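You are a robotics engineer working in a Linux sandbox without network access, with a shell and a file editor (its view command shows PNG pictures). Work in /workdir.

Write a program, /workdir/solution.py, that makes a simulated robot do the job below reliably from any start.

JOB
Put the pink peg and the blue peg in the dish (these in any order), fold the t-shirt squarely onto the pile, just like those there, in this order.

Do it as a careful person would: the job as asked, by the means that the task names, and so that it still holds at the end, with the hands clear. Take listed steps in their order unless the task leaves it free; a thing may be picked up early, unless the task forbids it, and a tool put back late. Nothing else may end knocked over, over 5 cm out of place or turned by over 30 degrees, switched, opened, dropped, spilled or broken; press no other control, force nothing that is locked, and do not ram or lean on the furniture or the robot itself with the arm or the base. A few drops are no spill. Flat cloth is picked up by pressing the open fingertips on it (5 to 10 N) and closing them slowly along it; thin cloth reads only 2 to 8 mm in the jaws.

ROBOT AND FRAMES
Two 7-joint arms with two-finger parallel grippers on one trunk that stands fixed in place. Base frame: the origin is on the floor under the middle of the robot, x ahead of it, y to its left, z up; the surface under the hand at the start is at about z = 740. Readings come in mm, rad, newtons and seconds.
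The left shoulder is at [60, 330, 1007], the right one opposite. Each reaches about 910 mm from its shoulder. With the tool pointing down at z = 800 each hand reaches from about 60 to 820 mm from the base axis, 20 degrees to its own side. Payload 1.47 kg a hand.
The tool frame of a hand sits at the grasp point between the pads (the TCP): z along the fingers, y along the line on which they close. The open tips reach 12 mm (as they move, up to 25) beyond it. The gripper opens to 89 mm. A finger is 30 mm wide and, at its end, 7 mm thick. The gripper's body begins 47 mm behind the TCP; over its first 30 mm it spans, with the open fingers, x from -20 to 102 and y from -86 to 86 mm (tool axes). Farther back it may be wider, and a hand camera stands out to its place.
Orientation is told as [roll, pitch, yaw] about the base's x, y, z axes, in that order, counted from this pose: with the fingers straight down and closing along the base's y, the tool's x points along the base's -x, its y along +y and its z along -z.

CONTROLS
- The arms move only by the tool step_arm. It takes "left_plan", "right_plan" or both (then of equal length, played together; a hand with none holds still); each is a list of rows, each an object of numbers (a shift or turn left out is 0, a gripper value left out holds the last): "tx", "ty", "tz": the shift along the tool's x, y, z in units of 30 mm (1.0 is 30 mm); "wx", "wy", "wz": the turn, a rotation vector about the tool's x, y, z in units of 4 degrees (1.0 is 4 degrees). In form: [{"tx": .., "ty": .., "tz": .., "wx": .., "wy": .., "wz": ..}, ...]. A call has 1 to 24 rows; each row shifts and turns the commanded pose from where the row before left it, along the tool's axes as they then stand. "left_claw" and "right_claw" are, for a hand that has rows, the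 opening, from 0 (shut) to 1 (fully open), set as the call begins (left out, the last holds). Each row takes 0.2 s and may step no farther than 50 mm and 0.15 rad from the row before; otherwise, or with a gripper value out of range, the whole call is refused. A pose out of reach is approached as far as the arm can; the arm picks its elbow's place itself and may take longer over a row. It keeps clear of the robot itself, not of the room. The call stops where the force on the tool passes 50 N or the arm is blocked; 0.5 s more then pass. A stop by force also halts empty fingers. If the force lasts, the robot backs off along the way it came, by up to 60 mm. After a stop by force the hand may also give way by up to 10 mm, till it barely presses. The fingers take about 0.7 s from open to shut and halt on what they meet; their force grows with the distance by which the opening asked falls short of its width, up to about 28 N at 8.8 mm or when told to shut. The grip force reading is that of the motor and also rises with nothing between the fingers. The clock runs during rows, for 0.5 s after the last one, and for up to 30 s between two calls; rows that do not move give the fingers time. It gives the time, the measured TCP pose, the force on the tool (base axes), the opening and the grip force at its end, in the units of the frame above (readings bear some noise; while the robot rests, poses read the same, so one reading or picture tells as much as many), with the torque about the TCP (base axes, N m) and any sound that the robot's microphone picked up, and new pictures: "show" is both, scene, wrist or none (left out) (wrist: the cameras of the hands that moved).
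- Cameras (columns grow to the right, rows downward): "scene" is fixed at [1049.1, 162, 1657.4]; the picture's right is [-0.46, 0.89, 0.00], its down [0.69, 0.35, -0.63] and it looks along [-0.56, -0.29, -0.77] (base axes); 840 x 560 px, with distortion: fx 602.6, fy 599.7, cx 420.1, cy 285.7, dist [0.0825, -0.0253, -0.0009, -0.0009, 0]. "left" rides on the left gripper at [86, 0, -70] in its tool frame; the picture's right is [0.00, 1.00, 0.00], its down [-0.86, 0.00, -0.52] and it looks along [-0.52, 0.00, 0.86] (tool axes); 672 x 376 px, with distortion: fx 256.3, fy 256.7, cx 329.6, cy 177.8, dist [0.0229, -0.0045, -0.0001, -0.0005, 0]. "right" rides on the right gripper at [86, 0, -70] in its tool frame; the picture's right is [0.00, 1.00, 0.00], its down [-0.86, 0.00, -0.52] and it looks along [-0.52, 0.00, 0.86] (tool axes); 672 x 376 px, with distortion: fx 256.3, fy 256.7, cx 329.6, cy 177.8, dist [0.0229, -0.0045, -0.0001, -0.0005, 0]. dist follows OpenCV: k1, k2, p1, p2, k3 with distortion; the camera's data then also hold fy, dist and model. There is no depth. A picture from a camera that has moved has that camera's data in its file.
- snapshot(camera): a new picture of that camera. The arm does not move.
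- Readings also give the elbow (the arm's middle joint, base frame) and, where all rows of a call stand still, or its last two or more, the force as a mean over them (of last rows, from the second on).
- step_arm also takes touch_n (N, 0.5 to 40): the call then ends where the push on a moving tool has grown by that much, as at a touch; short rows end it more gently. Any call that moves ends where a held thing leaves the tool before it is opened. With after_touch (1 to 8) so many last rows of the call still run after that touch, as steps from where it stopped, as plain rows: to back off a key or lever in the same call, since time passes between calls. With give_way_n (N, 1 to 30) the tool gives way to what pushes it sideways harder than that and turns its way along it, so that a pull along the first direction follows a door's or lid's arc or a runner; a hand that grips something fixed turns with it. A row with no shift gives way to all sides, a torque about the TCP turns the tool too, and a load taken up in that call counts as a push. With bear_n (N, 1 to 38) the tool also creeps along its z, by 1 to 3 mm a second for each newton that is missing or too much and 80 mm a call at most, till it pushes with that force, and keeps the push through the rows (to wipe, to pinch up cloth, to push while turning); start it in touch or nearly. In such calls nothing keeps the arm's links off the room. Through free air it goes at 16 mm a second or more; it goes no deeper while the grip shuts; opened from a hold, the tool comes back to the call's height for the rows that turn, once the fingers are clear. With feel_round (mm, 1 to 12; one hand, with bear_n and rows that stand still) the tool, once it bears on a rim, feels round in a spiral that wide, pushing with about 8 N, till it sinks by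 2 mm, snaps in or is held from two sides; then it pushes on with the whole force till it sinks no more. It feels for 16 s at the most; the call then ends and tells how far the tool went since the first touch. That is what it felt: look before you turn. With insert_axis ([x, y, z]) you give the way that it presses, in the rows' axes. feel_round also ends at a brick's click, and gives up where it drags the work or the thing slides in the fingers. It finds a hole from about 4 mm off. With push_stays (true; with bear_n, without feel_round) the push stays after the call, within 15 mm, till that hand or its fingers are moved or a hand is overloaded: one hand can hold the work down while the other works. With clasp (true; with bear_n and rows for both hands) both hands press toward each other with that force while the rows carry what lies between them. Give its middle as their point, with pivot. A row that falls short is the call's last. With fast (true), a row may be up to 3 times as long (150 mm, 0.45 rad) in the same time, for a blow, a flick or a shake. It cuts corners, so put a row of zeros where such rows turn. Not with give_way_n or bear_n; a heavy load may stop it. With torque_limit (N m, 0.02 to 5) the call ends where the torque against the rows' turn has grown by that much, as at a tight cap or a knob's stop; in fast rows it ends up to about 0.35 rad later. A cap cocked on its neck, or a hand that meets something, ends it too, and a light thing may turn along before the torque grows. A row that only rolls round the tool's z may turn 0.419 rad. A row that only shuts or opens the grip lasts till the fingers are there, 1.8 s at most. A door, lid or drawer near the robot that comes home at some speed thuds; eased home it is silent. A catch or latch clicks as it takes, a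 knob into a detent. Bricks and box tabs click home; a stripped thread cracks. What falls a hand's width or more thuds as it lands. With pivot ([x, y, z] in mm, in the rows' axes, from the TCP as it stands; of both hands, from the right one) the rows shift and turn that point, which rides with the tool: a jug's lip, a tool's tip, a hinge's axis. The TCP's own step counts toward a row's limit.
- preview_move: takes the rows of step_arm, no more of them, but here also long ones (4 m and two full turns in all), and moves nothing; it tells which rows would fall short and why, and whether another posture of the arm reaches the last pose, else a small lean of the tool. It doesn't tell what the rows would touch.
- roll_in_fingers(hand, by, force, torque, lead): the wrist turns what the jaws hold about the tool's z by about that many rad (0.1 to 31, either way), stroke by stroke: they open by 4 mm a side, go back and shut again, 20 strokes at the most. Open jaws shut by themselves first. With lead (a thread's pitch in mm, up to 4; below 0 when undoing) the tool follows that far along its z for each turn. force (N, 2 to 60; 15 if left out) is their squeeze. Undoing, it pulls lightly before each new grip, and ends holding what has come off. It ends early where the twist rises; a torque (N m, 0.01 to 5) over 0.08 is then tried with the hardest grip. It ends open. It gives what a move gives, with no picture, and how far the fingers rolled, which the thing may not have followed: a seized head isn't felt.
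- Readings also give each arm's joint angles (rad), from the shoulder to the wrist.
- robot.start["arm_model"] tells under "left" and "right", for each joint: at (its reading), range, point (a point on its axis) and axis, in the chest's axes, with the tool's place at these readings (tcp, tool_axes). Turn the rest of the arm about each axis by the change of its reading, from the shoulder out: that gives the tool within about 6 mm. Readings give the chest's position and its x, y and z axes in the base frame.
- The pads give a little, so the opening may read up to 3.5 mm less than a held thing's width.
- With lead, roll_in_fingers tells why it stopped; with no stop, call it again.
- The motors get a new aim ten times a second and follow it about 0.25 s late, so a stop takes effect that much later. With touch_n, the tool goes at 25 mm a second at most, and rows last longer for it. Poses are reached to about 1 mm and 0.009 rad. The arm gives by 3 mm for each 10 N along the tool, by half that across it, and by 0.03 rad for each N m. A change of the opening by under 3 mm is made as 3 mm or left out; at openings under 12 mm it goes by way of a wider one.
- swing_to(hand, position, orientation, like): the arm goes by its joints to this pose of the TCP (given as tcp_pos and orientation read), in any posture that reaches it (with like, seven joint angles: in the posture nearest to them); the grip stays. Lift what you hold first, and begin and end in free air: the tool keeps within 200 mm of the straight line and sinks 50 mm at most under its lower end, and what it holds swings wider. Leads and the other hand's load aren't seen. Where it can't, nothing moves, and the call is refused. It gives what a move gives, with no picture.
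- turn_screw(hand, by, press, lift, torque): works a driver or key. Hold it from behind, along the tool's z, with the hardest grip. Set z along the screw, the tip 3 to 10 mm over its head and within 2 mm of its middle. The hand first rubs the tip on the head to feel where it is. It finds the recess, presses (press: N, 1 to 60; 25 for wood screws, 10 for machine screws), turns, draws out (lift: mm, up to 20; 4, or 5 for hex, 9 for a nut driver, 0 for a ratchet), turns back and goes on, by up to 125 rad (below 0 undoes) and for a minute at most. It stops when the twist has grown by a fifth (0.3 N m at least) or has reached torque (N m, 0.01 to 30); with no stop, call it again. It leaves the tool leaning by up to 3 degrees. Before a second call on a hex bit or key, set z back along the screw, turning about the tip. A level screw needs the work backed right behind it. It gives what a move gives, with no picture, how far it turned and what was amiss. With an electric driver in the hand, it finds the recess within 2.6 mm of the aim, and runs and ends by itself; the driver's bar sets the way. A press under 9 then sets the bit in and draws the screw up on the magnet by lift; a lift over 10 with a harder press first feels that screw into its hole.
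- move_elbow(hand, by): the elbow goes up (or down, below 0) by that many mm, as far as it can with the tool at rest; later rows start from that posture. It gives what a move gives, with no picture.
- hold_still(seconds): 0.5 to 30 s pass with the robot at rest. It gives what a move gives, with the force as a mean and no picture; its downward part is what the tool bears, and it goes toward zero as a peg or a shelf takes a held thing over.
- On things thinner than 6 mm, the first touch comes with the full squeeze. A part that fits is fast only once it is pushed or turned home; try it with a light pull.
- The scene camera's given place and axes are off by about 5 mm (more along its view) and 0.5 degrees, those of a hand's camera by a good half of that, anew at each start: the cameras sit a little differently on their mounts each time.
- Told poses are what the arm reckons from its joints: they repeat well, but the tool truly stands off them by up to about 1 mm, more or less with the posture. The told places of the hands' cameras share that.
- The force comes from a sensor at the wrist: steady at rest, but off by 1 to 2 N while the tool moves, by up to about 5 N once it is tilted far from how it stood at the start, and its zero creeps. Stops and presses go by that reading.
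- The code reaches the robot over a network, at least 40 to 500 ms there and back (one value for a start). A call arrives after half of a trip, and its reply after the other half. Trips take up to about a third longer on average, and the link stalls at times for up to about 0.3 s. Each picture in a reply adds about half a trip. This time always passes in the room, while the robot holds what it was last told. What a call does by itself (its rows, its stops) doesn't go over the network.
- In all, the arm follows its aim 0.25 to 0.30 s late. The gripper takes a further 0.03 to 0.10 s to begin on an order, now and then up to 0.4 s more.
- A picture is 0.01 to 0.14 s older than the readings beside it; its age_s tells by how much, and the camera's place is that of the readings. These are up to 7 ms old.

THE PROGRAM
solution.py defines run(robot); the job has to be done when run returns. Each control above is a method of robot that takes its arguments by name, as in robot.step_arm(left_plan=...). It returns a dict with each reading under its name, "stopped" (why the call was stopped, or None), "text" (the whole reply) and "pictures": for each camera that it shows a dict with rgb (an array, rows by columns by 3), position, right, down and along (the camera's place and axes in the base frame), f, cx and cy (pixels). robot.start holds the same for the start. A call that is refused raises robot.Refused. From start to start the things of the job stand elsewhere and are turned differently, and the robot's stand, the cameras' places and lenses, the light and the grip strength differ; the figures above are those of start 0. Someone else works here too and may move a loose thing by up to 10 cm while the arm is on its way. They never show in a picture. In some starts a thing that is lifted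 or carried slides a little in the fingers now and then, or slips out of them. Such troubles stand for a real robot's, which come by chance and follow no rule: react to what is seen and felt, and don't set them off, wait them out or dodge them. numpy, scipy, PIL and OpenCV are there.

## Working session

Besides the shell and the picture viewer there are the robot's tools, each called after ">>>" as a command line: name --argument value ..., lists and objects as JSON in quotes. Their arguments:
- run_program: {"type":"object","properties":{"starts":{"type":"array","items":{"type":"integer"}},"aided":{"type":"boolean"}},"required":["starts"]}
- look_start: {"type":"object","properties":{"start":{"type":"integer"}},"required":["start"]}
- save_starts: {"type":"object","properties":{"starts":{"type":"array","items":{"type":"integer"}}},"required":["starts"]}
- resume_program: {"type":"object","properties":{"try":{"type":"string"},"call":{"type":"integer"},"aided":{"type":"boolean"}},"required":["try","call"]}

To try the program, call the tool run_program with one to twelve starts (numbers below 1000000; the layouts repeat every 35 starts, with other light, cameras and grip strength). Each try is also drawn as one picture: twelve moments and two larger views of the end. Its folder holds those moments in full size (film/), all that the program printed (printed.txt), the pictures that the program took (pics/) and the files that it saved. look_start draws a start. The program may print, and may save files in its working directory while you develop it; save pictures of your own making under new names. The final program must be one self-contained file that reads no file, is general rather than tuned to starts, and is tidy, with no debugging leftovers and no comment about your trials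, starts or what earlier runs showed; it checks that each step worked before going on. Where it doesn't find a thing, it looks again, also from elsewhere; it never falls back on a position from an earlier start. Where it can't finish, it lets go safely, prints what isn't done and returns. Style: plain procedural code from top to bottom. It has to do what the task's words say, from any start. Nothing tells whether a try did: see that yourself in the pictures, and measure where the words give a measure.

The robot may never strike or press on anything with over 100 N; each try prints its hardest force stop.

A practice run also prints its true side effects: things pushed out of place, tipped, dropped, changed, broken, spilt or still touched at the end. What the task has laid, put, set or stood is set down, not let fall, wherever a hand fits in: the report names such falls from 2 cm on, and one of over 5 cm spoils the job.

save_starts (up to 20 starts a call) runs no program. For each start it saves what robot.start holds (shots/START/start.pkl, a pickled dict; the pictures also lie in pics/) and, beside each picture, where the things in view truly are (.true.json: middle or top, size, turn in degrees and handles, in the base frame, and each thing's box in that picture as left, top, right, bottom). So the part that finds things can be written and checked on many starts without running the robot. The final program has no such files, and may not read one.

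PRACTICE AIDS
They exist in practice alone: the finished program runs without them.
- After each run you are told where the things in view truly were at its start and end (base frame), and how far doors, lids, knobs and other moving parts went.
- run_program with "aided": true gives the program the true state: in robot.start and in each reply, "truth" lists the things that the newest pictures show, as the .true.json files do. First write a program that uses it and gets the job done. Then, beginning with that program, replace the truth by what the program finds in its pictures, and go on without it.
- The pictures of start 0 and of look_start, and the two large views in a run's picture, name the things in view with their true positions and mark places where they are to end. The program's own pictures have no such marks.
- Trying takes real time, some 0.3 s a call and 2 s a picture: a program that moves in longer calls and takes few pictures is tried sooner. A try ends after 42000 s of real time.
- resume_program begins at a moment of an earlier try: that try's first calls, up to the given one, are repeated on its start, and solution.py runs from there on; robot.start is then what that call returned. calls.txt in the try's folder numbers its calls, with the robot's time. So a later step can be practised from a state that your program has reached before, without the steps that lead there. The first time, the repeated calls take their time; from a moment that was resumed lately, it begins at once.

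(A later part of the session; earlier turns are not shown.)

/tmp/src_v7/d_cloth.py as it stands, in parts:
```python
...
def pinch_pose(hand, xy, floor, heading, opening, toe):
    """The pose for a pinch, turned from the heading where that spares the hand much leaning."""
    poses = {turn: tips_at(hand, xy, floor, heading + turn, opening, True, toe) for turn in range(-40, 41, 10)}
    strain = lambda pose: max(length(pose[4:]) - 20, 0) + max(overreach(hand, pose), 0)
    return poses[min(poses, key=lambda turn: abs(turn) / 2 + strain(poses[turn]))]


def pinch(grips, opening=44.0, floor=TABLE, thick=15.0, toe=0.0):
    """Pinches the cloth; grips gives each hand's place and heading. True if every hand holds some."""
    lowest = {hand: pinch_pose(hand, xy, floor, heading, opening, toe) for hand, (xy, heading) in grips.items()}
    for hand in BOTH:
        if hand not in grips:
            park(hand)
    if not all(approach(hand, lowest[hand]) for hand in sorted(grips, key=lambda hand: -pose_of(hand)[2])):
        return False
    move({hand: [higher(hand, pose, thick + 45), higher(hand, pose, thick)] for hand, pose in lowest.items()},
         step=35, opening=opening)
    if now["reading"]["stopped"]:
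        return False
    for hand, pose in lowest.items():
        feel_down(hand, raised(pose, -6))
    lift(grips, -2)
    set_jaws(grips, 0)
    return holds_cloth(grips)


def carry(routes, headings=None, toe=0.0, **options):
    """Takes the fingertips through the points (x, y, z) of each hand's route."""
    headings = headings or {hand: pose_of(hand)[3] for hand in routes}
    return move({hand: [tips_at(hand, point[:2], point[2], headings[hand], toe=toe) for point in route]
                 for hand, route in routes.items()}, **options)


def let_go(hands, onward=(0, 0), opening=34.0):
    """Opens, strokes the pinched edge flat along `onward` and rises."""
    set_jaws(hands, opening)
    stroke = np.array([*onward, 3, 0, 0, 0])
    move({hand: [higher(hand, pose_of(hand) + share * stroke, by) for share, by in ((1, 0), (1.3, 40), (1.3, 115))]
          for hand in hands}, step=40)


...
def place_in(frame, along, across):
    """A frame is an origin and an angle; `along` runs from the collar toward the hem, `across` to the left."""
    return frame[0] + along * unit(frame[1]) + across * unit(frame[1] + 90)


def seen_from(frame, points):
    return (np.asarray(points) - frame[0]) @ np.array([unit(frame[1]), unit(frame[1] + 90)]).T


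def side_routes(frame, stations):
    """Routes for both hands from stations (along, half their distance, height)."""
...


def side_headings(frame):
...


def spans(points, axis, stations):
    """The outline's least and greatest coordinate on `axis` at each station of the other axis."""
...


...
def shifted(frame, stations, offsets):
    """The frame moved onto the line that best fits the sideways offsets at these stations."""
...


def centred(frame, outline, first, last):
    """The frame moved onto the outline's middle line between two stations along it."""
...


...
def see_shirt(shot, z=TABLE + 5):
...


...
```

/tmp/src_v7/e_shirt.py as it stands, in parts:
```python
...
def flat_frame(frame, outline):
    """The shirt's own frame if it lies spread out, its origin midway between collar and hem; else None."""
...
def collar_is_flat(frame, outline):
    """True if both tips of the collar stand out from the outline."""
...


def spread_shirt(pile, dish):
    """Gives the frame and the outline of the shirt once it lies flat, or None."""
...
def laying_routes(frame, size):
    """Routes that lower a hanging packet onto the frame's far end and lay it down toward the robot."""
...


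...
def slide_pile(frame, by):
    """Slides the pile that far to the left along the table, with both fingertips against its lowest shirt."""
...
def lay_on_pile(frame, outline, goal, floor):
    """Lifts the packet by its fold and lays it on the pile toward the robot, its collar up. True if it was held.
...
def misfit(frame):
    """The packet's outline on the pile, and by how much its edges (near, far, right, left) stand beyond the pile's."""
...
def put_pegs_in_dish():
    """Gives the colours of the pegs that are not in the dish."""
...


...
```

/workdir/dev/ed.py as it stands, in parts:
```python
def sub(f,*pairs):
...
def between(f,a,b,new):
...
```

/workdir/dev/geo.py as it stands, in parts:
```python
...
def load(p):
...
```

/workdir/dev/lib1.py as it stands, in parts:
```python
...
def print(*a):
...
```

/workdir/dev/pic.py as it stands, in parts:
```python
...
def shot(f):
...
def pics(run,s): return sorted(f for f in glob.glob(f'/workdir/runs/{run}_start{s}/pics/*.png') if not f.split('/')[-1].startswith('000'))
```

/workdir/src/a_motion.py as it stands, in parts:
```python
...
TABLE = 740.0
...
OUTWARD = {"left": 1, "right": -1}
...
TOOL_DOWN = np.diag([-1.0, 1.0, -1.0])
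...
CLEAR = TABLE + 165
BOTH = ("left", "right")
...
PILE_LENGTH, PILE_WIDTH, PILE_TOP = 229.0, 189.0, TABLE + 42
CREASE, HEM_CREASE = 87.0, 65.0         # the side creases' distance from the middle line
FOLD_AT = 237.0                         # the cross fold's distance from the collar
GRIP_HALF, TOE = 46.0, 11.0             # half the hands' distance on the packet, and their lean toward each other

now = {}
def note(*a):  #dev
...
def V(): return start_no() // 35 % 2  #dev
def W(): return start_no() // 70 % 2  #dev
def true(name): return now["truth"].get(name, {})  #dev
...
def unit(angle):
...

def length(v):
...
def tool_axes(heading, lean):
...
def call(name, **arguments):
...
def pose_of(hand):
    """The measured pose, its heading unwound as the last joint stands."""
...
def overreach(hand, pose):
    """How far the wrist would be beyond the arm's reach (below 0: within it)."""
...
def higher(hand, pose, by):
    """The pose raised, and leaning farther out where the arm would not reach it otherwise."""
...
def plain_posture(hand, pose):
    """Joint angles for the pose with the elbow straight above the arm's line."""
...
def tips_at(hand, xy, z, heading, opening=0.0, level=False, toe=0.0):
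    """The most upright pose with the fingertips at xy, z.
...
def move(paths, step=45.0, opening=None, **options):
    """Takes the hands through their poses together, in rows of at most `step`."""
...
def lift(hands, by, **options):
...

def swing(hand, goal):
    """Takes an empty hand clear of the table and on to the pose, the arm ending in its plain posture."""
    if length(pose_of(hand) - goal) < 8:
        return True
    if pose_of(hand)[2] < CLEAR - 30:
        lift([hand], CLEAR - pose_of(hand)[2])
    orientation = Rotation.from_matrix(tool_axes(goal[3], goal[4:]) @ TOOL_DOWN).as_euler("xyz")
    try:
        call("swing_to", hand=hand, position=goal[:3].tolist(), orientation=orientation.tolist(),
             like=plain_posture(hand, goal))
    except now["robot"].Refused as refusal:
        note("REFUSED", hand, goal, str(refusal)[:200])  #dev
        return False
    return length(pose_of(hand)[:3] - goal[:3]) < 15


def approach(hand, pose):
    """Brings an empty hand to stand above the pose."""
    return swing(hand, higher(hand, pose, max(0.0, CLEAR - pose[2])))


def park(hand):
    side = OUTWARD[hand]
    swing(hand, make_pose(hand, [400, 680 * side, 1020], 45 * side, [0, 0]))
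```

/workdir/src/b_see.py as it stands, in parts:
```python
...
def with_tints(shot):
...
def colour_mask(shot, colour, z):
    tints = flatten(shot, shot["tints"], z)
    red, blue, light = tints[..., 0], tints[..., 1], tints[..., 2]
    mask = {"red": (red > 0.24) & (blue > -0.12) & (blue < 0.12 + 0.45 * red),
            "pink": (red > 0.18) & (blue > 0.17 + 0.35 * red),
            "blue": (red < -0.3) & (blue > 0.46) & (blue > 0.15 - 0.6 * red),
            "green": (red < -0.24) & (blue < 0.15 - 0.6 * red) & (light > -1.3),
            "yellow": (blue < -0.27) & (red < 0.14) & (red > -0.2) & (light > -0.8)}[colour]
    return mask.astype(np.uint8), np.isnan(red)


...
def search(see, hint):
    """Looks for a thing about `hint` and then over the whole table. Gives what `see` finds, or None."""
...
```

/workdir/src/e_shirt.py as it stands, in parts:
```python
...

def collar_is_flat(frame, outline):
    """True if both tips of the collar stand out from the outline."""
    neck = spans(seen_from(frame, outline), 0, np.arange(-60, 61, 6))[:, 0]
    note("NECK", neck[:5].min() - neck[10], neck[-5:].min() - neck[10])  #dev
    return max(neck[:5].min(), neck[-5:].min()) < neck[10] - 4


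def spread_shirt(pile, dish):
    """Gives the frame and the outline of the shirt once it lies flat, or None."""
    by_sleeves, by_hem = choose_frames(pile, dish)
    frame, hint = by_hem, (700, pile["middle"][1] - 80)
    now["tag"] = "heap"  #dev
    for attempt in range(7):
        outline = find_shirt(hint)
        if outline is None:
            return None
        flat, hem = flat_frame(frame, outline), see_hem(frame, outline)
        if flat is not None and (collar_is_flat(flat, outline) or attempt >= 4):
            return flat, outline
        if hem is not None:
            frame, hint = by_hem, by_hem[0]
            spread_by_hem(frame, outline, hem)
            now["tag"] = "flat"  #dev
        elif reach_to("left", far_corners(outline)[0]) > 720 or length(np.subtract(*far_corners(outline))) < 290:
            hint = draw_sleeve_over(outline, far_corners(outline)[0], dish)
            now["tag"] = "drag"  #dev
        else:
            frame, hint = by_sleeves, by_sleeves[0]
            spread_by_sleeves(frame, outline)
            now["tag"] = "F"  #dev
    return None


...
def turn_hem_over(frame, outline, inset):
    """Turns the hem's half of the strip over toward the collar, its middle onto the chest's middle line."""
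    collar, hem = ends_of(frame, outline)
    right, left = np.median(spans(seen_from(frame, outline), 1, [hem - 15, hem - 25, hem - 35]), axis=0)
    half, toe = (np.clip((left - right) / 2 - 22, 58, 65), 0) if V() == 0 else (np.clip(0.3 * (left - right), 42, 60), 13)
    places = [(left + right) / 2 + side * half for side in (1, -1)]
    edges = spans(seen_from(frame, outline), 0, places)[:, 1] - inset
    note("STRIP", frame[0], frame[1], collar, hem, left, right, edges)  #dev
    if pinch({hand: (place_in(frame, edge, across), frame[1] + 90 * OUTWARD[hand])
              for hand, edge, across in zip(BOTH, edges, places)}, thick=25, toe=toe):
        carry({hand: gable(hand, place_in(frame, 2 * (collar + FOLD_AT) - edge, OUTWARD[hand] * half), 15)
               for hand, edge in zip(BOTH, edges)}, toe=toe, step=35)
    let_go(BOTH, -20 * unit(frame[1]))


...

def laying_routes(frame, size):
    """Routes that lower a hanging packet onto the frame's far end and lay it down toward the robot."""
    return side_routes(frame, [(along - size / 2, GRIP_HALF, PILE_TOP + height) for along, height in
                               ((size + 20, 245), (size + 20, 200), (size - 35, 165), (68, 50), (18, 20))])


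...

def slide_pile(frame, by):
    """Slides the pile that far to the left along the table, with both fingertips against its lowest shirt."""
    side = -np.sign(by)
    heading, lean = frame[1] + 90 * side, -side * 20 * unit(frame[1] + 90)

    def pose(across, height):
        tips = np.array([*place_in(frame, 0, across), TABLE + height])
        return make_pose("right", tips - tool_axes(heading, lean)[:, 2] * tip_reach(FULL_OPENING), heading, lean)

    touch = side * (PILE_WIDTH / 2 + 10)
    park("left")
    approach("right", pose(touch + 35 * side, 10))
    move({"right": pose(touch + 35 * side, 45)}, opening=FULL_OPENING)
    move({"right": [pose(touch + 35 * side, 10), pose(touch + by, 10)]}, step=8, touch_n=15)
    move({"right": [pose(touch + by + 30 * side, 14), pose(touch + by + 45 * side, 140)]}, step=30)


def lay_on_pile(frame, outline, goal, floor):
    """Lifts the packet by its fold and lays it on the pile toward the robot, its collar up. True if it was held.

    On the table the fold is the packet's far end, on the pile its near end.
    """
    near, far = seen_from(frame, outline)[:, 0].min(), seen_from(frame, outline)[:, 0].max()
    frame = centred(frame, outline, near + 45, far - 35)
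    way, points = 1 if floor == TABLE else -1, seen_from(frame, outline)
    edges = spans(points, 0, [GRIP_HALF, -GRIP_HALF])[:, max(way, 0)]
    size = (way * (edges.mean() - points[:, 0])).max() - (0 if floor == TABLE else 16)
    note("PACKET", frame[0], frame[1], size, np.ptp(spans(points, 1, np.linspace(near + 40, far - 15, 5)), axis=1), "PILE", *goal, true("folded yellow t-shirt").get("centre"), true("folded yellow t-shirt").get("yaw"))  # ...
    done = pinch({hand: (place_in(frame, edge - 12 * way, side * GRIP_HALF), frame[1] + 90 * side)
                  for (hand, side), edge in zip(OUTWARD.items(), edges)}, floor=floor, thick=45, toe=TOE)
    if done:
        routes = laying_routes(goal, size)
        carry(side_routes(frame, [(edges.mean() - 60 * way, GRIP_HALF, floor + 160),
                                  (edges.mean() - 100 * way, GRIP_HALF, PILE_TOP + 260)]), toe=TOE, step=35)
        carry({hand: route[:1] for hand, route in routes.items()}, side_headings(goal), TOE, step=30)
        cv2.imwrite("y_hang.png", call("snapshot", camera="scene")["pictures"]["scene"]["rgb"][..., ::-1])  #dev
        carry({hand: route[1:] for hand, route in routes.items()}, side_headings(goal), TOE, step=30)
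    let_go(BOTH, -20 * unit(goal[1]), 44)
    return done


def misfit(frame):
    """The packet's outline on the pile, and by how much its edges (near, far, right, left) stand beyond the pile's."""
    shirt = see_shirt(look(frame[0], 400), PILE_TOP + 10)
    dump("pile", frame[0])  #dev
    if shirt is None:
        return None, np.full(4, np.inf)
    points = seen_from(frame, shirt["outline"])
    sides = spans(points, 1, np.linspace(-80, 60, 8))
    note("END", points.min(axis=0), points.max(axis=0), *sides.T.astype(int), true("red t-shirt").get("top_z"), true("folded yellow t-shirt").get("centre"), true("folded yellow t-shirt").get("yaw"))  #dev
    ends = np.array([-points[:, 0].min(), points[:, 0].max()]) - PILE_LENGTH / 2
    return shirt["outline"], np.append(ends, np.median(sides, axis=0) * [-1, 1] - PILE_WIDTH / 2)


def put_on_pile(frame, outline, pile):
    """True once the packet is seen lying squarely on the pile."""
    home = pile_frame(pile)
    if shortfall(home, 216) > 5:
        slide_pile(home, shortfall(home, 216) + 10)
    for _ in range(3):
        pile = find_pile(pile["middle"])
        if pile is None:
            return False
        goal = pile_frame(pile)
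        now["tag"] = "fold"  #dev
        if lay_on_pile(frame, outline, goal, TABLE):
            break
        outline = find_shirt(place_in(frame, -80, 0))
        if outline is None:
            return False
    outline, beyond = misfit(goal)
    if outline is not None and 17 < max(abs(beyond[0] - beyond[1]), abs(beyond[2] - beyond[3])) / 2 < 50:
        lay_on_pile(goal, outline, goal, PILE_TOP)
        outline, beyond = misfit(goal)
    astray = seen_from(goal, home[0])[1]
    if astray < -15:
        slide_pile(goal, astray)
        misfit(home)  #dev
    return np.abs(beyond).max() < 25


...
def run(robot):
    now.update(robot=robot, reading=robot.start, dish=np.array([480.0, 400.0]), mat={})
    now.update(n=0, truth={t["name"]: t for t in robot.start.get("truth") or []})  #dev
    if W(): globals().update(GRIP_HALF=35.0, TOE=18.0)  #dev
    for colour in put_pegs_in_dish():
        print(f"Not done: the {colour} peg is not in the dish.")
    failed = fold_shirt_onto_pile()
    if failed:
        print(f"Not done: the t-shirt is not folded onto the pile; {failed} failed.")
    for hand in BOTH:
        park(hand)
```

```bash
cd /workdir && PYTHONPATH=dev python - <<'E'
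from ed import *
sub('b_see.py',('(blue > 0.46)','(blue > 0.48)'))
sub('a_motion.py',
("""CREASE, HEM_CREASE = 87.0, 65.0 ""","""CREASE, HEM_CREASE = 90.0, 67.0 """),
("""GRIP_HALF, TOE = 46.0, 11.0             # half the hands' distance on the packet, and their lean toward each other""",
 """GRIP_HALF, TOE = 46.0, 11.0             # half the hands' distance on the packet, and their lean toward each other
UPRIGHT = {"left": 0.0, "right": 0.0}"""))
between('a_motion.py','def swing(hand, goal):','def park(hand):','''def swing(hand, goal):
    """Takes an empty hand clear of the table and on to the pose, the arm ending in its plain posture."""
    if length(pose_of(hand) - goal) < 8:
        return True
    if pose_of(hand)[2] < CLEAR - 30:
        lift([hand], CLEAR - pose_of(hand)[2])
    orientation = Rotation.from_matrix(tool_axes(goal[3], goal[4:]) @ TOOL_DOWN).as_euler("xyz")
    for _ in range(3):
        try:
            call("swing_to", hand=hand, position=goal[:3].tolist(), orientation=orientation.tolist(),
                 like=plain_posture(hand, goal))
            return length(pose_of(hand)[:3] - goal[:3]) < 15
        except now["robot"].Refused as refusal:
            note("REFUSED", hand, goal, str(refusal)[:200])  #dev
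            pose = pose_of(hand)
            roomy = np.array([450, 250 * OUTWARD[hand], CLEAR + 100]) - pose[:3]
            move({hand: pose + [*(roomy * min(1, 100 / length(roomy))), 0, 0, 0]})
    return False


def approach(hand, pose):
    """Brings an empty hand to stand above the pose; from farther out where it has to cross in front of the trunk."""
    above = higher(hand, pose, max(0.0, CLEAR - pose[2]))
    if OUTWARD[hand] * pose[1] < 50 and pose[0] < 340:
        return swing(hand, higher(hand, above + [380 - pose[0], 0, 0, 0, 0, 0], 0)) and move({hand: above})
    return swing(hand, above)


''')
sub('d_cloth.py',
("def pinch(grips, opening=44.0, floor=TABLE, thick=15.0, toe=0.0):","def pinch(grips, opening=44.0, floor=TABLE, thick=15.0, toes=UPRIGHT):"),
("pinch_pose(hand, xy, floor, heading, opening, toe) for hand","pinch_pose(hand, xy, floor, heading, opening, toes[hand]) for hand"),
("def carry(routes, headings=None, toe=0.0, **options):","def carry(routes, headings=None, toes=UPRIGHT, **options):"),
("headings[hand], toe=toe) for point","headings[hand], toe=toes[hand]) for point"))
between('e_shirt.py','def collar_is_flat(frame, outline):','def spread_shirt(pile, dish):','''def collar_frame(frame, outline):
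    """The frame turned onto the collar's middle, or None unless both tips of the collar stand out from the outline."""
    points = seen_from(frame, outline)
    halves = [points[np.abs(points[:, 1] - 50 * side) < 35] for side in (1, -1)]
    tips = np.array([half[half[:, 0] < half[:, 0].min() + 2].mean(axis=0) for half in halves])
    middle = tips.mean(axis=0)
    note("NECK", *tips, spans(points, 0, middle[1:])[0, 0])  #dev
    if not 70 < np.ptp(tips[:, 1]) < 120 or spans(points, 0, middle[1:])[0, 0] < tips[:, 0].max() + 3:
        return None
    return shifted(frame, [middle[0] + 60, -middle[0]], [middle[1], 0])


''')
sub('e_shirt.py',
("""        if flat is not None and (collar_is_flat(flat, outline) or attempt >= 4):
            return flat, outline
""","""        if flat is not None and (collar_frame(flat, outline) or attempt >= 4):
            return collar_frame(flat, outline) or flat, outline
"""),
("""    half, toe = (np.clip((left - right) / 2 - 22, 58, 65), 0) if V() == 0 else (np.clip(0.3 * (left - right), 42, 60), 13)
""","""    half = np.clip((left - right) / 2 - 22, 58, 65)
"""),
("thick=25, toe=toe):","thick=25):"),
("for hand, edge in zip(BOTH, edges)}, toe=toe, step=35)","for hand, edge in zip(BOTH, edges)}, step=35)"))
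between('e_shirt.py','def laying_routes(frame, size):','def slide_pile(frame, by):','''def laying_routes(frame, size, half=GRIP_HALF):
    """Routes that lower a hanging packet onto the frame's far end and lay it down toward the robot."""
    return side_routes(frame, [(along - size / 2, half, PILE_TOP + height) for along, height in
                               ((size + 20, 245), (size + 20, 200), (size - 35, 165), (68, 50), (18, 20))])


def left_laying_poses(frame):
    return [tips_at("left", point[:2], point[2], frame[1] + 90) for point in laying_routes(frame, 216)["left"]]


def shortfall(frame):
    """How far to the left of the frame the packet would have to lie for the left hand to lay it there."""
    for aside in range(0, 200, 5):
        if all(overreach("left", pose) <= 0 for pose in left_laying_poses((place_in(frame, 0, aside), frame[1]))):
            break
    return aside


''')
between('e_shirt.py','def lay_on_pile(frame, outline, goal, floor):','def misfit(frame):','''def lay_on_pile(frame, outline, goal, floor):
    """Lifts the packet by its fold and lays it on the pile toward the robot, its collar up. True if it was held.

    On the table the fold is the packet's far end, on the pile its near end. The more the left hand has to
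    lean to reach the pile, the farther out and the more slanted it grips, so that the packet doesn't buckle.
    """
    near, far = seen_from(frame, outline)[:, 0].min(), seen_from(frame, outline)[:, 0].max()
    frame = centred(frame, outline, near + 45, far - 35)
    slant = max(length(pose[4:]) for pose in left_laying_poses(goal))
    aside, toe = np.interp(slant, [35, 65], [0, 6]), np.interp(slant, [30, 50], [TOE, 20])
    frame, goal = ((place_in(each, 0, aside), each[1]) for each in (frame, goal))
    half, way, points = GRIP_HALF + aside, 1 if floor == TABLE else -1, seen_from(frame, outline)
    edges = spans(points, 0, [half, -half])[:, max(way, 0)]
    size = (way * (edges.mean() - points[:, 0])).max() - (0 if floor == TABLE else 16)
    note("PACKET", frame[0], frame[1], size, np.ptp(spans(points, 1, np.linspace(near + 40, far - 15, 5)), axis=1), "PILE", *goal, true("folded yellow t-shirt").get("centre"), true("folded yellow t-shirt").get("yaw"), "slant", slant)  #dev
    done = pinch({hand: (place_in(frame, edge - 12 * way, side * half), frame[1] + 90 * side)
                  for (hand, side), edge in zip(OUTWARD.items(), edges)},
                 floor=floor, thick=45, toes={"left": toe, "right": TOE})
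    if done:
        routes, toes = laying_routes(goal, size, half), {"left": toe + TOE_IN, "right": TOE}
        carry(side_routes(frame, [(edges.mean() - 60 * way, half, floor + 160),
                                  (edges.mean() - 100 * way, half, PILE_TOP + 260)]), toes=toes, step=35)
        carry({hand: route[:1] for hand, route in routes.items()}, side_headings(goal), toes, step=30)
        cv2.imwrite("y_hang.png", call("snapshot", camera="scene")["pictures"]["scene"]["rgb"][..., ::-1])  #dev
        carry({hand: route[1:] for hand, route in routes.items()}, side_headings(goal), toes, step=30)
    let_go(BOTH, -20 * unit(goal[1]), 44)
    return done


''')
sub('e_shirt.py',("""    if shortfall(home, 216) > 5:
        slide_pile(home, shortfall(home, 216) + 10)""","""    if shortfall(home) > 5:
        slide_pile(home, shortfall(home) + 10)"""),
("""    if W(): globals().update(GRIP_HALF=35.0, TOE=18.0)  #dev
""","""    if dev_hook(robot): return  #dev
"""))
sub('a_motion.py',("""UPRIGHT =""","""TOE_IN = 12.0                           # the left hand's further lean, which keeps the upper flap shut
UPRIGHT ="""))
E
cat > src/y_hook.py <<'E'
def dev_hook(robot):  #dev
    return False  #dev
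E
cat > src/z_pegtest.py <<'E'
def dev_hook(robot):  #dev
    print("missing", put_pegs_in_dish()); park("left"); return True  #dev
E
cat > mk.sh <<'E'
#!/bin/bash
cd /workdir; ./build.sh src/a_motion.py src/b_see.py src/c_pegs.py src/d_cloth.py src/e_shirt.py ${1:-src/y_hook.py}
E
./mk.sh; K=20 python dev/replay.py 016 701 2>&1 | tail -3; ls /tmp/fake_start*/log.txt | tail -2; python - <<'E'
import sys,re,ast;sys.path.insert(0,'/workdir/dev')
from pic import *
S.note=lambda *a:None
for run in ('014','015','016'):
  for d in sorted(glob.glob(f'/workdir/runs/{run}_start*')):
    s=int(d.split('start')[-1])
    L=open(d+'/log.txt').read().split('\n'); P=pics(run,s)
    looks=[(l.split()[1],P[sum('PIC' in l for l in L[:i])-1]) for i,l in enumerate(L) if l.startswith('LOOK')]
    necks=[ast.literal_eval(re.search(r'\]\] (\[.*?\])',l)[1]) for l in L if l.startswith('LOOK flat')]
    for fl,nk in zip([p for t,p in looks if t=='flat'],necks):
        o=S.see_shirt(S.with_tints(shot(fl)))['outline']
        fr=S.flat_frame(((450,0),0),o)
        if fr is None: print(run,s,'not flat');continue
        c=S.collar_frame(fr,o)
        print(run,s,'true neck',S.seen_from(fr,nk[:2]).round(), None if c is None else (S.seen_from(c,nk[:2]).round(), round(c[1]-fr[1],1)),end=' | ')
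  print()
E
```

```text
built
/tmp/fake_start77/log.txt
/tmp/fake_start8/log.txt
014 1 true neck [-205.  -12.] (array([-205.,    1.]), np.float64(1.8)) | 014 13 true neck [-210.   -5.] (array([-209.,    9.]), np.float64(1.9)) | 014 14 true neck [-200.  -13.] (array([-200.,   -6.]), np.float64(0.9)) | 014 16 true neck [-203.   -9.] (array([-203.,    1.]), np.float64(1.4)) | 014 19 true neck [-205.  -10.] (array([-205.,    0.]), np.float64(1.4)) | 014 2 true neck [-203.   -8.] (array([-203.,   -2.]), np.float64(0.8)) | 014 24 true neck [-201.  -18.] (array([-201.,   -5.]), np.float64(1.8)) | 014 33 true neck [-194.  -16.] (array([-195.,   -9.]), np.float64(1.1)) | 014 4 true neck [-205.   -9.] (array([-205.,   -0.]), np.float64(1.2)) | 014 6 true neck [-209.   -4.] (array([-209.,   -0.]), np.float64(0.5)) | 014 7 true neck [-202.  -10.] (array([-202.,   -6.]), np.float64(0.5)) | 014 9 true neck [-211.   -5.] (array([-211.,   -3.]), np.float64(0.2)) | 
015 422 true neck [-202.   -8.] (array([-202.,   -4.]), np.float64(0.6)) | 015 436 true neck [-203.   -6.] (array([-203.,   -0.]), np.float64(0.8)) | 015 440 true neck [-207.   -8.] (array([-207.,    2.]), np.float64(1.3)) | 015 446 true neck [-205.   -5.] (array([-205.,   -1.]), np.float64(0.5)) | 015 453 true neck [-209.   -7.] (array([-209.,    3.]), np.float64(1.3)) | 015 459 true neck [-198.   -3.] (array([-198.,   -1.]), np.float64(0.2)) | 015 468 true neck [-202.   -9.] (array([-202.,   -2.]), np.float64(1.1)) | 015 486 true neck [-205.  -16.] (array([-206.,   -2.]), np.float64(1.8)) | 015 495 true neck [-211.   -6.] (array([-211.,    2.]), np.float64(1.0)) | 015 549 true neck [-201.  -11.] (array([-201.,    3.]), np.float64(2.0)) | 015 567 true neck [-208.   -9.] (array([-208.,   -2.]), np.float64(1.0)) | 015 607 true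 neck [-205.   -5.] (array([-205.,    2.]), np.float64(1.0)) | 
016 701 true neck [-207.   -7.] (array([-207.,   -2.]), np.float64(0.6)) | 016 710 true neck [-207.  -13.] (array([-207.,   -0.]), np.float64(1.7)) | 016 722 true neck [-201.   -9.] (array([-201.,   -2.]), np.float64(0.9)) | 016 738 true neck [-204.   -7.] (array([-204.,    4.]), np.float64(1.6)) | 016 746 true neck [-204.   -6.] (array([-204.,   -2.]), np.float64(0.6)) | 016 762 true neck [-208.   -5.] (array([-208.,    2.]), np.float64(1.0)) | 016 776 true neck [-203.   -6.] (array([-203.,   -1.]), np.float64(0.7)) | 016 785 true neck [-204.   -7.] (array([-204.,   -3.]), np.float64(0.6)) | 016 798 true neck [-204.  -11.] (array([-204.,   -2.]), np.float64(1.3)) | 016 822 true neck [-209.  -10.] (array([-209.,   -4.]), np.float64(0.8)) | 016 826 true neck [-208.   -1.] (array([-208.,    5.]), np.float64(0.8)) | 016 838 true neck [-206.    1.] (array([-206.,    1.]), np.float64(0.0)) | 
```

```bash
cd /workdir && python - <<'E'
import json,glob
for s in range(35):
    T={}
    for f in glob.glob(f'shots/{s}/pics/*.true.json'):
        j=json.load(open(f)); j=j if isinstance(j,list) else j.get('things',j)
        for t in j: T[t['name']]=t
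    g=lambda n:tuple(int(v) for v in T[n]['centre'][:2]) if n in T else None
    print(s,g('pink peg'),g('blue peg'),g('dish'),g('folded yellow t-shirt'),end=' | ' if s%2==0 else '\n')
E
./mk.sh src/z_pegtest.py
```

```text
0 (292, 283) (343, 235) (521, 309) (353, -369) | 1 (412, 266) (368, 321) (581, 273) (385, -436)
2 (363, 238) (350, 170) (559, 244) (340, -440) | 3 (293, 204) (361, 191) (533, 175) (384, -492)
4 (306, 341) (310, 271) None (374, -331) | 5 (375, 213) (312, 243) (553, 301) (403, -331)
6 (323, 598) (390, 576) None (396, -109) | 7 (349, 325) (386, 384) None (449, -283)
8 (322, 750) (383, 784) None (388, 10) | 9 (340, 196) (291, 146) (536, 128) (386, -486)
10 (299, 188) (360, 222) (531, 236) (387, -454) | 11 (279, 207) (348, 192) (527, 271) (330, -396)
12 (416, 350) (380, 410) (609, 297) (431, -332) | 13 (338, 220) (349, 290) (540, 284) (417, -334)
14 (273, 164) (337, 135) (487, 82) (352, -591) | 15 (383, 315) (380, 385) (565, 262) (454, -320)
16 (335, 284) (301, 345) (489, 312) (361, -293) | 17 (335, 261) (274, 227) (546, 217) (336, -476)
18 (382, 270) (372, 339) (566, 234) (402, -398) | 19 (332, 116) (353, 183) (557, 101) (411, -578)
20 (398, 335) (329, 344) (579, 305) (430, -371) | 21 (329, 339) (398, 331) (551, 272) (453, -343)
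22 (380, 180) (310, 178) (520, 275) (350, -433) | 23 (290, 409) (312, 343) (544, 271) (353, -319)
24 (267, 218) (337, 219) (457, 294) (364, -353) | 25 (319, 397) (388, 389) (551, 416) (354, -176)
26 (376, 519) (335, 576) (547, 572) (331, -109) | 27 (310, 332) (359, 382) (511, 389) (349, -295)
28 (332, 333) (263, 347) None (334, -330) | 29 (355, 514) (380, 580) None (431, 8)
30 (327, 242) (388, 276) (561, 275) (433, -355) | 31 (295, 736) (365, 743) None (378, 53)
32 (347, 149) (416, 158) (561, 186) (435, -405) | 33 (279, 323) (342, 293) (490, 335) (375, -276)
34 (399, 519) (379, 586) None (449, -196) | built
```

>>> run_program --starts '[875,883,884,886,889,822,894,898,899,903,906,453]' --aided true

```text
start 875: the program ran to its end; ended at 71 s after 45 calls; force stops 0; side effects: none; picture: runs/017_start875/film.png
truly, at the start (base frame, mm): pink peg middle [292.0, 283.0, 754.0], turned -133.0 degrees; line dish top [521.0, 309.0, 744.0], turned -58.0 degrees; blue peg middle [343.0, 236.0, 754.0], turned -133.0 degrees; red t-shirt middle [714.0, -459.0, 772.0], its own corners (two of the hem, then the upper outer ends) [[644.0, -495.0, 741.0], [706.0, -458.0, 741.0], [799.0, -529.0, 741.0], [633.0, -411.0, 741.0]], the middle of its top edge [800.0, -446.0, 745.0], 21% lying open; wooden mat middle [318.0, 259.0, 743.0], turned -133.0 degrees; dish middle [521.0, 309.0, 760.0], turned -58.0 degrees; folded yellow t-shirt middle [353.0, -369.0, 771.0], turned -82.0 degrees; folded blue t-shirt middle [364.0, -359.0, 750.0], turned -85.0 degrees
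truly, at the end (base frame, mm): pink peg middle [509.0, 298.0, 752.0], turned 121.0 degrees; line dish top [520.0, 308.0, 744.0], turned -58.0 degrees; blue peg middle [534.0, 314.0, 752.0], turned 120.0 degrees; red t-shirt middle [714.0, -459.0, 772.0], its own corners (two of the hem, then the upper outer ends) [[644.0, -495.0, 741.0], [706.0, -458.0, 741.0], [799.0, -529.0, 741.0], [633.0, -411.0, 741.0]], the middle of its top edge [800.0, -446.0, 745.0], 21% lying open; folded yellow t-shirt middle [353.0, -369.0, 771.0], turned -82.0 degrees; folded blue t-shirt middle [364.0, -359.0, 750.0], turned -85.0 degrees
missing []

start 883: the program ran to its end; ended at 79 s after 46 calls; force stops 0; side effects: none; picture: runs/017_start883/film.png
truly, at the start (base frame, mm): pink peg middle [322.0, 750.0, 754.0], turned -61.0 degrees; line dish top [526.0, 791.0, 744.0], turned -88.0 degrees; blue peg middle [383.0, 784.0, 754.0], turned -61.0 degrees; red t-shirt middle [693.0, -12.0, 772.0], its own corners (two of the hem, then the upper outer ends) [[615.0, -27.0, 741.0], [686.0, -10.0, 741.0], [755.0, -104.0, 741.0], [628.0, 57.0, 741.0]], the middle of its top edge [779.0, -24.0, 745.0], 21% lying open; folded yellow t-shirt middle [388.0, 10.0, 771.0], turned -74.0 degrees; folded blue t-shirt middle [397.0, 22.0, 750.0], turned -77.0 degrees; wooden mat middle [353.0, 767.0, 743.0], turned -61.0 degrees
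truly, at the end (base frame, mm): pink peg middle [507.0, 791.0, 752.0], turned -88.0 degrees; line dish top [524.0, 790.0, 744.0], turned -88.0 degrees; blue peg middle [536.0, 793.0, 752.0], turned -87.0 degrees; red t-shirt middle [693.0, -12.0, 772.0], its own corners (two of the hem, then the upper outer ends) [[615.0, -27.0, 741.0], [686.0, -10.0, 741.0], [755.0, -104.0, 741.0], [628.0, 57.0, 741.0]], the middle of its top edge [779.0, -24.0, 745.0], 21% lying open; wooden mat middle [353.0, 767.0, 743.0], turned -61.0 degrees; dish middle [524.0, 790.0, 760.0], turned -88.0 degrees
missing []

start 884: the program ran to its end; ended at 55 s after 45 calls; force stops 0; side effects: none; picture: runs/017_start884/film.png
truly, at the start (base frame, mm): pink peg middle [340.0, 196.0, 754.0], turned 135.0 degrees; line dish top [536.0, 128.0, 744.0], turned -94.0 degrees; blue peg middle [291.0, 146.0, 754.0], turned 135.0 degrees; red t-shirt middle [628.0, -569.0, 772.0], its own corners (two of the hem, then the upper outer ends) [[549.0, -576.0, 741.0], [621.0, -566.0, 741.0], [679.0, -667.0, 741.0], [572.0, -494.0, 741.0]], the middle of its top edge [712.0, -590.0, 745.0], 21% lying open; dish middle [536.0, 128.0, 760.0], turned -94.0 degrees; folded yellow t-shirt middle [386.0, -486.0, 771.0], turned -95.0 degrees; folded blue t-shirt middle [395.0, -488.0, 750.0], turned -98.0 degrees; wooden mat middle [316.0, 171.0, 743.0], turned 135.0 degrees
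truly, at the end (base frame, mm): pink peg middle [516.0, 127.0, 752.0], turned 86.0 degrees; line dish top [533.0, 128.0, 744.0], turned -94.0 degrees; blue peg middle [544.0, 124.0, 752.0], turned 87.0 degrees; red t-shirt middle [628.0, -569.0, 772.0], its own corners (two of the hem, then the upper outer ends) [[549.0, -576.0, 741.0], [621.0, -566.0, 741.0], [679.0, -667.0, 741.0], [572.0, -494.0, 741.0]], the middle of its top edge [712.0, -590.0, 745.0], 21% lying open; folded yellow t-shirt middle [386.0, -486.0, 771.0], turned -95.0 degrees; folded blue t-shirt middle [395.0, -488.0, 750.0], turned -98.0 degrees
missing []

start 886: the program ran to its end; ended at 56 s after 45 calls; force stops 0; side effects: none; picture: runs/017_start886/film.png
truly, at the start (base frame, mm): pink peg middle [279.0, 207.0, 754.0], turned -103.0 degrees; line dish top [527.0, 271.0, 744.0], turned -80.0 degrees; blue peg middle [348.0, 192.0, 754.0], turned -103.0 degrees; red t-shirt middle [694.0, -474.0, 772.0], its own corners (two of the hem, then the upper outer ends) [[615.0, -484.0, 741.0], [687.0, -471.0, 741.0], [749.0, -570.0, 741.0], [634.0, -401.0, 741.0]], the middle of its top edge [779.0, -492.0, 745.0], 20% lying open; wooden mat middle [314.0, 200.0, 743.0], turned -103.0 degrees; dish middle [527.0, 271.0, 760.0], turned -80.0 degrees; folded yellow t-shirt middle [330.0, -396.0, 771.0], turned -92.0 degrees; folded blue t-shirt middle [340.0, -395.0, 750.0], turned -95.0 degrees
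truly, at the end (base frame, mm): pink peg middle [511.0, 266.0, 752.0], turned -80.0 degrees; line dish top [527.0, 271.0, 744.0], turned -80.0 degrees; blue peg middle [541.0, 271.0, 752.0], turned -83.0 degrees; red t-shirt middle [694.0, -474.0, 772.0], its own corners (two of the hem, then the upper outer ends) [[615.0, -484.0, 741.0], [687.0, -471.0, 741.0], [749.0, -570.0, 741.0], [634.0, -401.0, 741.0]], the middle of its top edge [779.0, -492.0, 745.0], 20% lying open; folded yellow t-shirt middle [330.0, -396.0, 771.0], turned -92.0 degrees; folded blue t-shirt middle [340.0, -395.0, 750.0], turned -95.0 degrees
missing []

start 889: the program ran to its end; ended at 64 s after 47 calls; force stops 0; side effects: none; picture: runs/017_start889/film.png
truly, at the start (base frame, mm): pink peg middle [273.0, 164.0, 754.0], turned -114.0 degrees; line dish top [487.0, 82.0, 744.0], turned -98.0 degrees; blue peg middle [337.0, 135.0, 754.0], turned -114.0 degrees; red t-shirt middle [719.0, -598.0, 772.0], its own corners (two of the hem, then the upper outer ends) [[642.0, -616.0, 741.0], [712.0, -596.0, 741.0], [784.0, -688.0, 741.0], [653.0, -531.0, 741.0]], the middle of its top edge [806.0, -607.0, 745.0], 21% lying open; dish middle [487.0, 82.0, 760.0], turned -98.0 degrees; folded yellow t-shirt middle [352.0, -591.0, 771.0], turned -103.0 degrees; wooden mat middle [305.0, 149.0, 743.0], turned -114.0 degrees; folded blue t-shirt middle [362.0, -593.0, 750.0], turned -105.0 degrees
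truly, at the end (base frame, mm): pink peg middle [469.0, 83.0, 752.0], turned -99.0 degrees; line dish top [486.0, 82.0, 744.0], turned -98.0 degrees; blue peg middle [499.0, 79.0, 752.0], turned -98.0 degrees; red t-shirt middle [719.0, -598.0, 772.0], its own corners (two of the hem, then the upper outer ends) [[642.0, -616.0, 741.0], [712.0, -596.0, 741.0], [784.0, -688.0, 741.0], [653.0, -531.0, 741.0]], the middle of its top edge [806.0, -607.0, 745.0], 21% lying open; folded yellow t-shirt middle [352.0, -591.0, 771.0], turned -103.0 degrees; folded blue t-shirt middle [362.0, -593.0, 750.0], turned -105.0 degrees
missing []

start 822: the program ran to its end; ended at 60 s after 45 calls; force stops 0; side effects: none; picture: runs/017_start822/film.png
truly, at the start (base frame, mm): pink peg middle [335.0, 261.0, 754.0], turned 120.0 degrees; line dish top [546.0, 217.0, 744.0], turned -64.0 degrees; blue peg middle [274.0, 227.0, 754.0], turned 120.0 degrees; red t-shirt middle [722.0, -566.0, 772.0], its own corners (two of the hem, then the upper outer ends) [[647.0, -541.0, 741.0], [718.0, -560.0, 741.0], [731.0, -676.0, 741.0], [700.0, -474.0, 741.0]], the middle of its top edge [792.0, -619.0, 745.0], 20% lying open; dish middle [546.0, 217.0, 760.0], turned -64.0 degrees; wooden mat middle [305.0, 244.0, 743.0], turned 120.0 degrees; folded yellow t-shirt middle [336.0, -476.0, 771.0], turned -94.0 degrees; folded blue t-shirt middle [346.0, -477.0, 750.0], turned -97.0 degrees
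truly, at the end (base frame, mm): pink peg middle [530.0, 208.0, 752.0], turned 115.0 degrees; line dish top [545.0, 217.0, 744.0], turned -64.0 degrees; blue peg middle [556.0, 221.0, 752.0], turned 116.0 degrees; red t-shirt middle [722.0, -566.0, 772.0], its own corners (two of the hem, then the upper outer ends) [[647.0, -541.0, 741.0], [718.0, -560.0, 741.0], [731.0, -676.0, 741.0], [700.0, -474.0, 741.0]], the middle of its top edge [792.0, -619.0, 745.0], 20% lying open; folded yellow t-shirt middle [336.0, -476.0, 771.0], turned -94.0 degrees; folded blue t-shirt middle [346.0, -477.0, 750.0], turned -97.0 degrees
missing []

start 894: the program ran to its end; ended at 68 s after 47 calls; force stops 0; side effects: none; picture: runs/017_start894/film.png
truly, at the start (base frame, mm): pink peg middle [332.0, 116.0, 754.0], turned -17.0 degrees; line dish top [557.0, 101.0, 744.0], turned -79.0 degrees; blue peg middle [353.0, 183.0, 754.0], turned -17.0 degrees; red t-shirt middle [711.0, -599.0, 772.0], its own corners (two of the hem, then the upper outer ends) [[634.0, -584.0, 741.0], [706.0, -594.0, 741.0], [735.0, -707.0, 741.0], [677.0, -511.0, 741.0]], the middle of its top edge [787.0, -642.0, 745.0], 21% lying open; folded yellow t-shirt middle [411.0, -578.0, 771.0], turned -71.0 degrees; dish middle [557.0, 101.0, 760.0], turned -79.0 degrees; folded blue t-shirt middle [420.0, -568.0, 750.0], turned -74.0 degrees; wooden mat middle [343.0, 149.0, 743.0], turned -17.0 degrees
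truly, at the end (base frame, mm): pink peg middle [539.0, 97.0, 752.0], turned -80.0 degrees; line dish top [556.0, 101.0, 744.0], turned -79.0 degrees; blue peg middle [569.0, 102.0, 752.0], turned -81.0 degrees; red t-shirt middle [711.0, -599.0, 772.0], its own corners (two of the hem, then the upper outer ends) [[634.0, -584.0, 741.0], [706.0, -594.0, 741.0], [735.0, -707.0, 741.0], [677.0, -511.0, 741.0]], the middle of its top edge [787.0, -642.0, 745.0], 21% lying open; folded yellow t-shirt middle [411.0, -578.0, 771.0], turned -71.0 degrees; folded blue t-shirt middle [420.0, -568.0, 750.0], turned -74.0 degrees
missing []

start 898: the program ran to its end; ended at 62 s after 45 calls; force stops 0; side effects: none; picture: runs/017_start898/film.png
truly, at the start (base frame, mm): pink peg middle [290.0, 409.0, 754.0], turned -162.0 degrees; line dish top [544.0, 271.0, 744.0], turned -106.0 degrees; blue peg middle [312.0, 343.0, 754.0], turned -162.0 degrees; red t-shirt middle [712.0, -413.0, 772.0], its own corners (two of the hem, then the upper outer ends) [[636.0, -390.0, 741.0], [707.0, -407.0, 741.0], [724.0, -523.0, 741.0], [688.0, -322.0, 741.0]], the middle of its top edge [783.0, -464.0, 745.0], 20% lying open; folded yellow t-shirt middle [353.0, -319.0, 771.0], turned -96.0 degrees; folded blue t-shirt middle [363.0, -322.0, 750.0], turned -99.0 degrees; dish middle [544.0, 271.0, 760.0], turned -106.0 degrees; wooden mat middle [301.0, 376.0, 743.0], turned -162.0 degrees
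truly, at the end (base frame, mm): pink peg middle [532.0, 276.0, 752.0], turned -106.0 degrees; line dish top [545.0, 270.0, 744.0], turned -107.0 degrees; blue peg middle [558.0, 268.0, 752.0], turned -108.0 degrees; red t-shirt middle [712.0, -413.0, 772.0], its own corners (two of the hem, then the upper outer ends) [[636.0, -390.0, 741.0], [707.0, -407.0, 741.0], [724.0, -523.0, 741.0], [688.0, -322.0, 741.0]], the middle of its top edge [783.0, -464.0, 745.0], 20% lying open; wooden mat middle [302.0, 376.0, 743.0], turned -162.0 degrees; folded yellow t-shirt middle [353.0, -319.0, 771.0], turned -96.0 degrees
missing []

start 899: the program ran to its end; ended at 55 s after 45 calls; force stops 0; side effects: none; picture: runs/017_start899/film.png
truly, at the start (base frame, mm): pink peg middle [267.0, 218.0, 754.0], turned -89.0 degrees; line dish top [457.0, 294.0, 744.0], turned 96.0 degrees; blue peg middle [337.0, 219.0, 754.0], turned -89.0 degrees; red t-shirt middle [687.0, -445.0, 772.0], its own corners (two of the hem, then the upper outer ends) [[608.0, -452.0, 741.0], [680.0, -441.0, 741.0], [740.0, -541.0, 741.0], [629.0, -370.0, 741.0]], the middle of its top edge [771.0, -464.0, 745.0], 21% lying open; wooden mat middle [302.0, 218.0, 743.0], turned -89.0 degrees; dish middle [457.0, 294.0, 760.0], turned 96.0 degrees; folded yellow t-shirt middle [364.0, -353.0, 771.0], turned -80.0 degrees; folded blue t-shirt middle [375.0, -341.0, 750.0], turned -83.0 degrees
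truly, at the end (base frame, mm): pink peg middle [442.0, 291.0, 752.0], turned -85.0 degrees; line dish top [457.0, 294.0, 744.0], turned 96.0 degrees; blue peg middle [472.0, 294.0, 752.0], turned -85.0 degrees; red t-shirt middle [687.0, -445.0, 772.0], its own corners (two of the hem, then the upper outer ends) [[608.0, -452.0, 741.0], [680.0, -441.0, 741.0], [740.0, -541.0, 741.0], [629.0, -370.0, 741.0]], the middle of its top edge [771.0, -464.0, 745.0], 21% lying open; folded yellow t-shirt middle [364.0, -353.0, 771.0], turned -80.0 degrees; folded blue t-shirt middle [375.0, -341.0, 750.0], turned -83.0 degrees
missing []

start 903: the program ran to its end; ended at 54 s after 45 calls; force stops 0; side effects: none; picture: runs/017_start903/film.png
truly, at the start (base frame, mm): pink peg middle [332.0, 333.0, 754.0], turned 79.0 degrees; line dish top [494.0, 419.0, 744.0], turned -98.0 degrees; blue peg middle [263.0, 347.0, 754.0], turned 79.0 degrees; red t-shirt middle [716.0, -403.0, 772.0], its own corners (two of the hem, then the upper outer ends) [[637.0, -396.0, 741.0], [710.0, -398.0, 741.0], [751.0, -508.0, 741.0], [673.0, -319.0, 741.0]], the middle of its top edge [796.0, -437.0, 745.0], 21% lying open; dish middle [494.0, 419.0, 760.0], turned -98.0 degrees; wooden mat middle [298.0, 340.0, 743.0], turned 79.0 degrees; folded yellow t-shirt middle [334.0, -330.0, 771.0], turned -94.0 degrees; folded blue t-shirt middle [344.0, -331.0, 750.0], turned -97.0 degrees
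truly, at the end (base frame, mm): pink peg middle [482.0, 421.0, 752.0], turned 82.0 degrees; line dish top [494.0, 419.0, 744.0], turned -98.0 degrees; blue peg middle [507.0, 417.0, 752.0], turned 82.0 degrees; red t-shirt middle [716.0, -403.0, 772.0], its own corners (two of the hem, then the upper outer ends) [[637.0, -396.0, 741.0], [710.0, -398.0, 741.0], [751.0, -508.0, 741.0], [673.0, -319.0, 741.0]], the middle of its top edge [796.0, -437.0, 745.0], 21% lying open; dish middle [494.0, 419.0, 760.0], turned -98.0 degrees; folded yellow t-shirt middle [334.0, -330.0, 771.0], turned -94.0 degrees; folded blue t-shirt middle [344.0, -331.0, 750.0], turned -97.0 degrees
missing []

start 906: the program ran to its end; ended at 65 s after 48 calls; force stops 0; side effects: none; picture: runs/017_start906/film.png
truly, at the start (base frame, mm): pink peg middle [295.0, 737.0, 754.0], turned -85.0 degrees; line dish top [520.0, 771.0, 744.0], turned -91.0 degrees; blue peg middle [364.0, 743.0, 754.0], turned -85.0 degrees; red t-shirt middle [666.0, 8.0, 772.0], its own corners (two of the hem, then the upper outer ends) [[590.0, 31.0, 741.0], [661.0, 14.0, 741.0], [679.0, -102.0, 741.0], [640.0, 99.0, 741.0]], the middle of its top edge [737.0, -42.0, 745.0], 21% lying open; folded yellow t-shirt middle [378.0, 53.0, 771.0], turned -114.0 degrees; folded blue t-shirt middle [387.0, 58.0, 750.0], turned -117.0 degrees; wooden mat middle [330.0, 740.0, 743.0], turned -85.0 degrees
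truly, at the end (base frame, mm): pink peg middle [502.0, 774.0, 752.0], turned -91.0 degrees; line dish top [518.0, 771.0, 744.0], turned -91.0 degrees; blue peg middle [531.0, 772.0, 752.0], turned -90.0 degrees; red t-shirt middle [666.0, 8.0, 772.0], its own corners (two of the hem, then the upper outer ends) [[590.0, 31.0, 741.0], [661.0, 14.0, 741.0], [679.0, -102.0, 741.0], [640.0, 99.0, 741.0]], the middle of its top edge [737.0, -42.0, 745.0], 21% lying open; wooden mat middle [330.0, 740.0, 743.0], turned -85.0 degrees; dish middle [518.0, 771.0, 760.0], turned -91.0 degrees
missing []

start 453: the program ran to its end; ended at 67 s after 45 calls; force stops 0; side effects: none; picture: runs/017_start453/film.png
truly, at the start (base frame, mm): pink peg middle [279.0, 323.0, 754.0], turned -116.0 degrees; line dish top [490.0, 335.0, 744.0], turned -95.0 degrees; blue peg middle [342.0, 293.0, 754.0], turned -116.0 degrees; red t-shirt middle [730.0, -404.0, 772.0], its own corners (two of the hem, then the upper outer ends) [[654.0, -425.0, 741.0], [723.0, -402.0, 741.0], [799.0, -490.0, 741.0], [660.0, -340.0, 741.0]], the middle of its top edge [817.0, -408.0, 745.0], 20% lying open; dish middle [490.0, 335.0, 760.0], turned -95.0 degrees; wooden mat middle [311.0, 308.0, 743.0], turned -116.0 degrees; folded yellow t-shirt middle [375.0, -276.0, 771.0], turned -110.0 degrees; folded blue t-shirt middle [384.0, -272.0, 750.0], turned -113.0 degrees
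truly, at the end (base frame, mm): pink peg middle [470.0, 338.0, 752.0], turned -95.0 degrees; line dish top [491.0, 334.0, 744.0], turned -95.0 degrees; blue peg middle [507.0, 334.0, 752.0], turned -95.0 degrees; red t-shirt middle [730.0, -404.0, 772.0], its own corners (two of the hem, then the upper outer ends) [[654.0, -425.0, 741.0], [723.0, -402.0, 741.0], [799.0, -490.0, 741.0], [660.0, -340.0, 741.0]], the middle of its top edge [817.0, -408.0, 745.0], 20% lying open; dish middle [491.0, 334.0, 760.0], turned -95.0 degrees
missing []
```

```bash
cd /workdir && grep -E "^(LOOK|HALF|SLEEVES|FLAT|NECK)" runs/016_start746/log.txt | cut -c1-150 | head -24
```

```text
LOOK heap 1 [[615, -484, 741], [687, -471, 741], [749, -570, 741], [634, -401, 741]] [779, -492, 745] 0.2 851.0
LOOK drag 2 [[567, -336, 742], [625, -303, 741], [712, -381, 742], [572, -47, 757]] [734, -228, 742] 0.4 815.0
SLEEVES [568.0, -24.0] [726.0, -378.0]
HALF 250
LOOK F 3 [[649, 111, 746], [569, -193, 744], [323, -202, 743], [391, 248, 761]] [434, 11, 748] 0.7 770.0
FLAT [608.3, -35.9] -16.5 307.6 [355.5, 315.1, 314.6, 317.0, 319.0, 316.5, 314.3, 314.6]
LOOK flat 4 [[698, 149, 745], [703, -172, 743], [404, -171, 741], [398, 143, 757]] [286, -22, 742] 0.9 777.0
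FLAT [699.0, -7.5] 1.2 421.3 [316.2, 318.1, 318.2, 316.1, 316.1, 314.1, 314.1, 316.1]
NECK -15.1 -13.0
LOOK held 5 [[698, 146, 746], [675, -175, 749], [402, -66, 766], [398, 143, 757]] [287, -24, 742] 0.7 799.0
LOOK sider2 6 [[698, 146, 746], [669, -173, 748], [402, -70, 759], [398, 143, 757]] [287, -24, 742] 0.7 779.0
LOOK sider3 7 [[701, 147, 746], [687, -6, 766], [404, -71, 759], [399, 143, 756]] [287, -24, 742] 0.7 777.0
LOOK held 8 [[671, 144, 744], [687, -3, 766], [404, -70, 759], [404, 6, 763]] [288, -22, 742] 0.5 800.0
LOOK sidel2 9 [[668, 143, 745], [687, -3, 766], [403, -72, 758], [406, 0, 751]] [288, -22, 742] 0.5 779.0
LOOK sidel3 10 [[696, -8, 768], [684, -18, 755], [404, -71, 759], [413, 2, 751]] [292, -17, 742] 0.4 778.0
LOOK fold 11 [[323, -22, 744], [342, -16, 750], [417, -71, 754], [426, 7, 751]] [313, -18, 742] 0.2 786.0
LOOK pile 12 [[368, -383, 784], [376, -431, 786], [341, -446, 804], [330, -355, 809]] [435, -400, 783] 0.3 823.0
```

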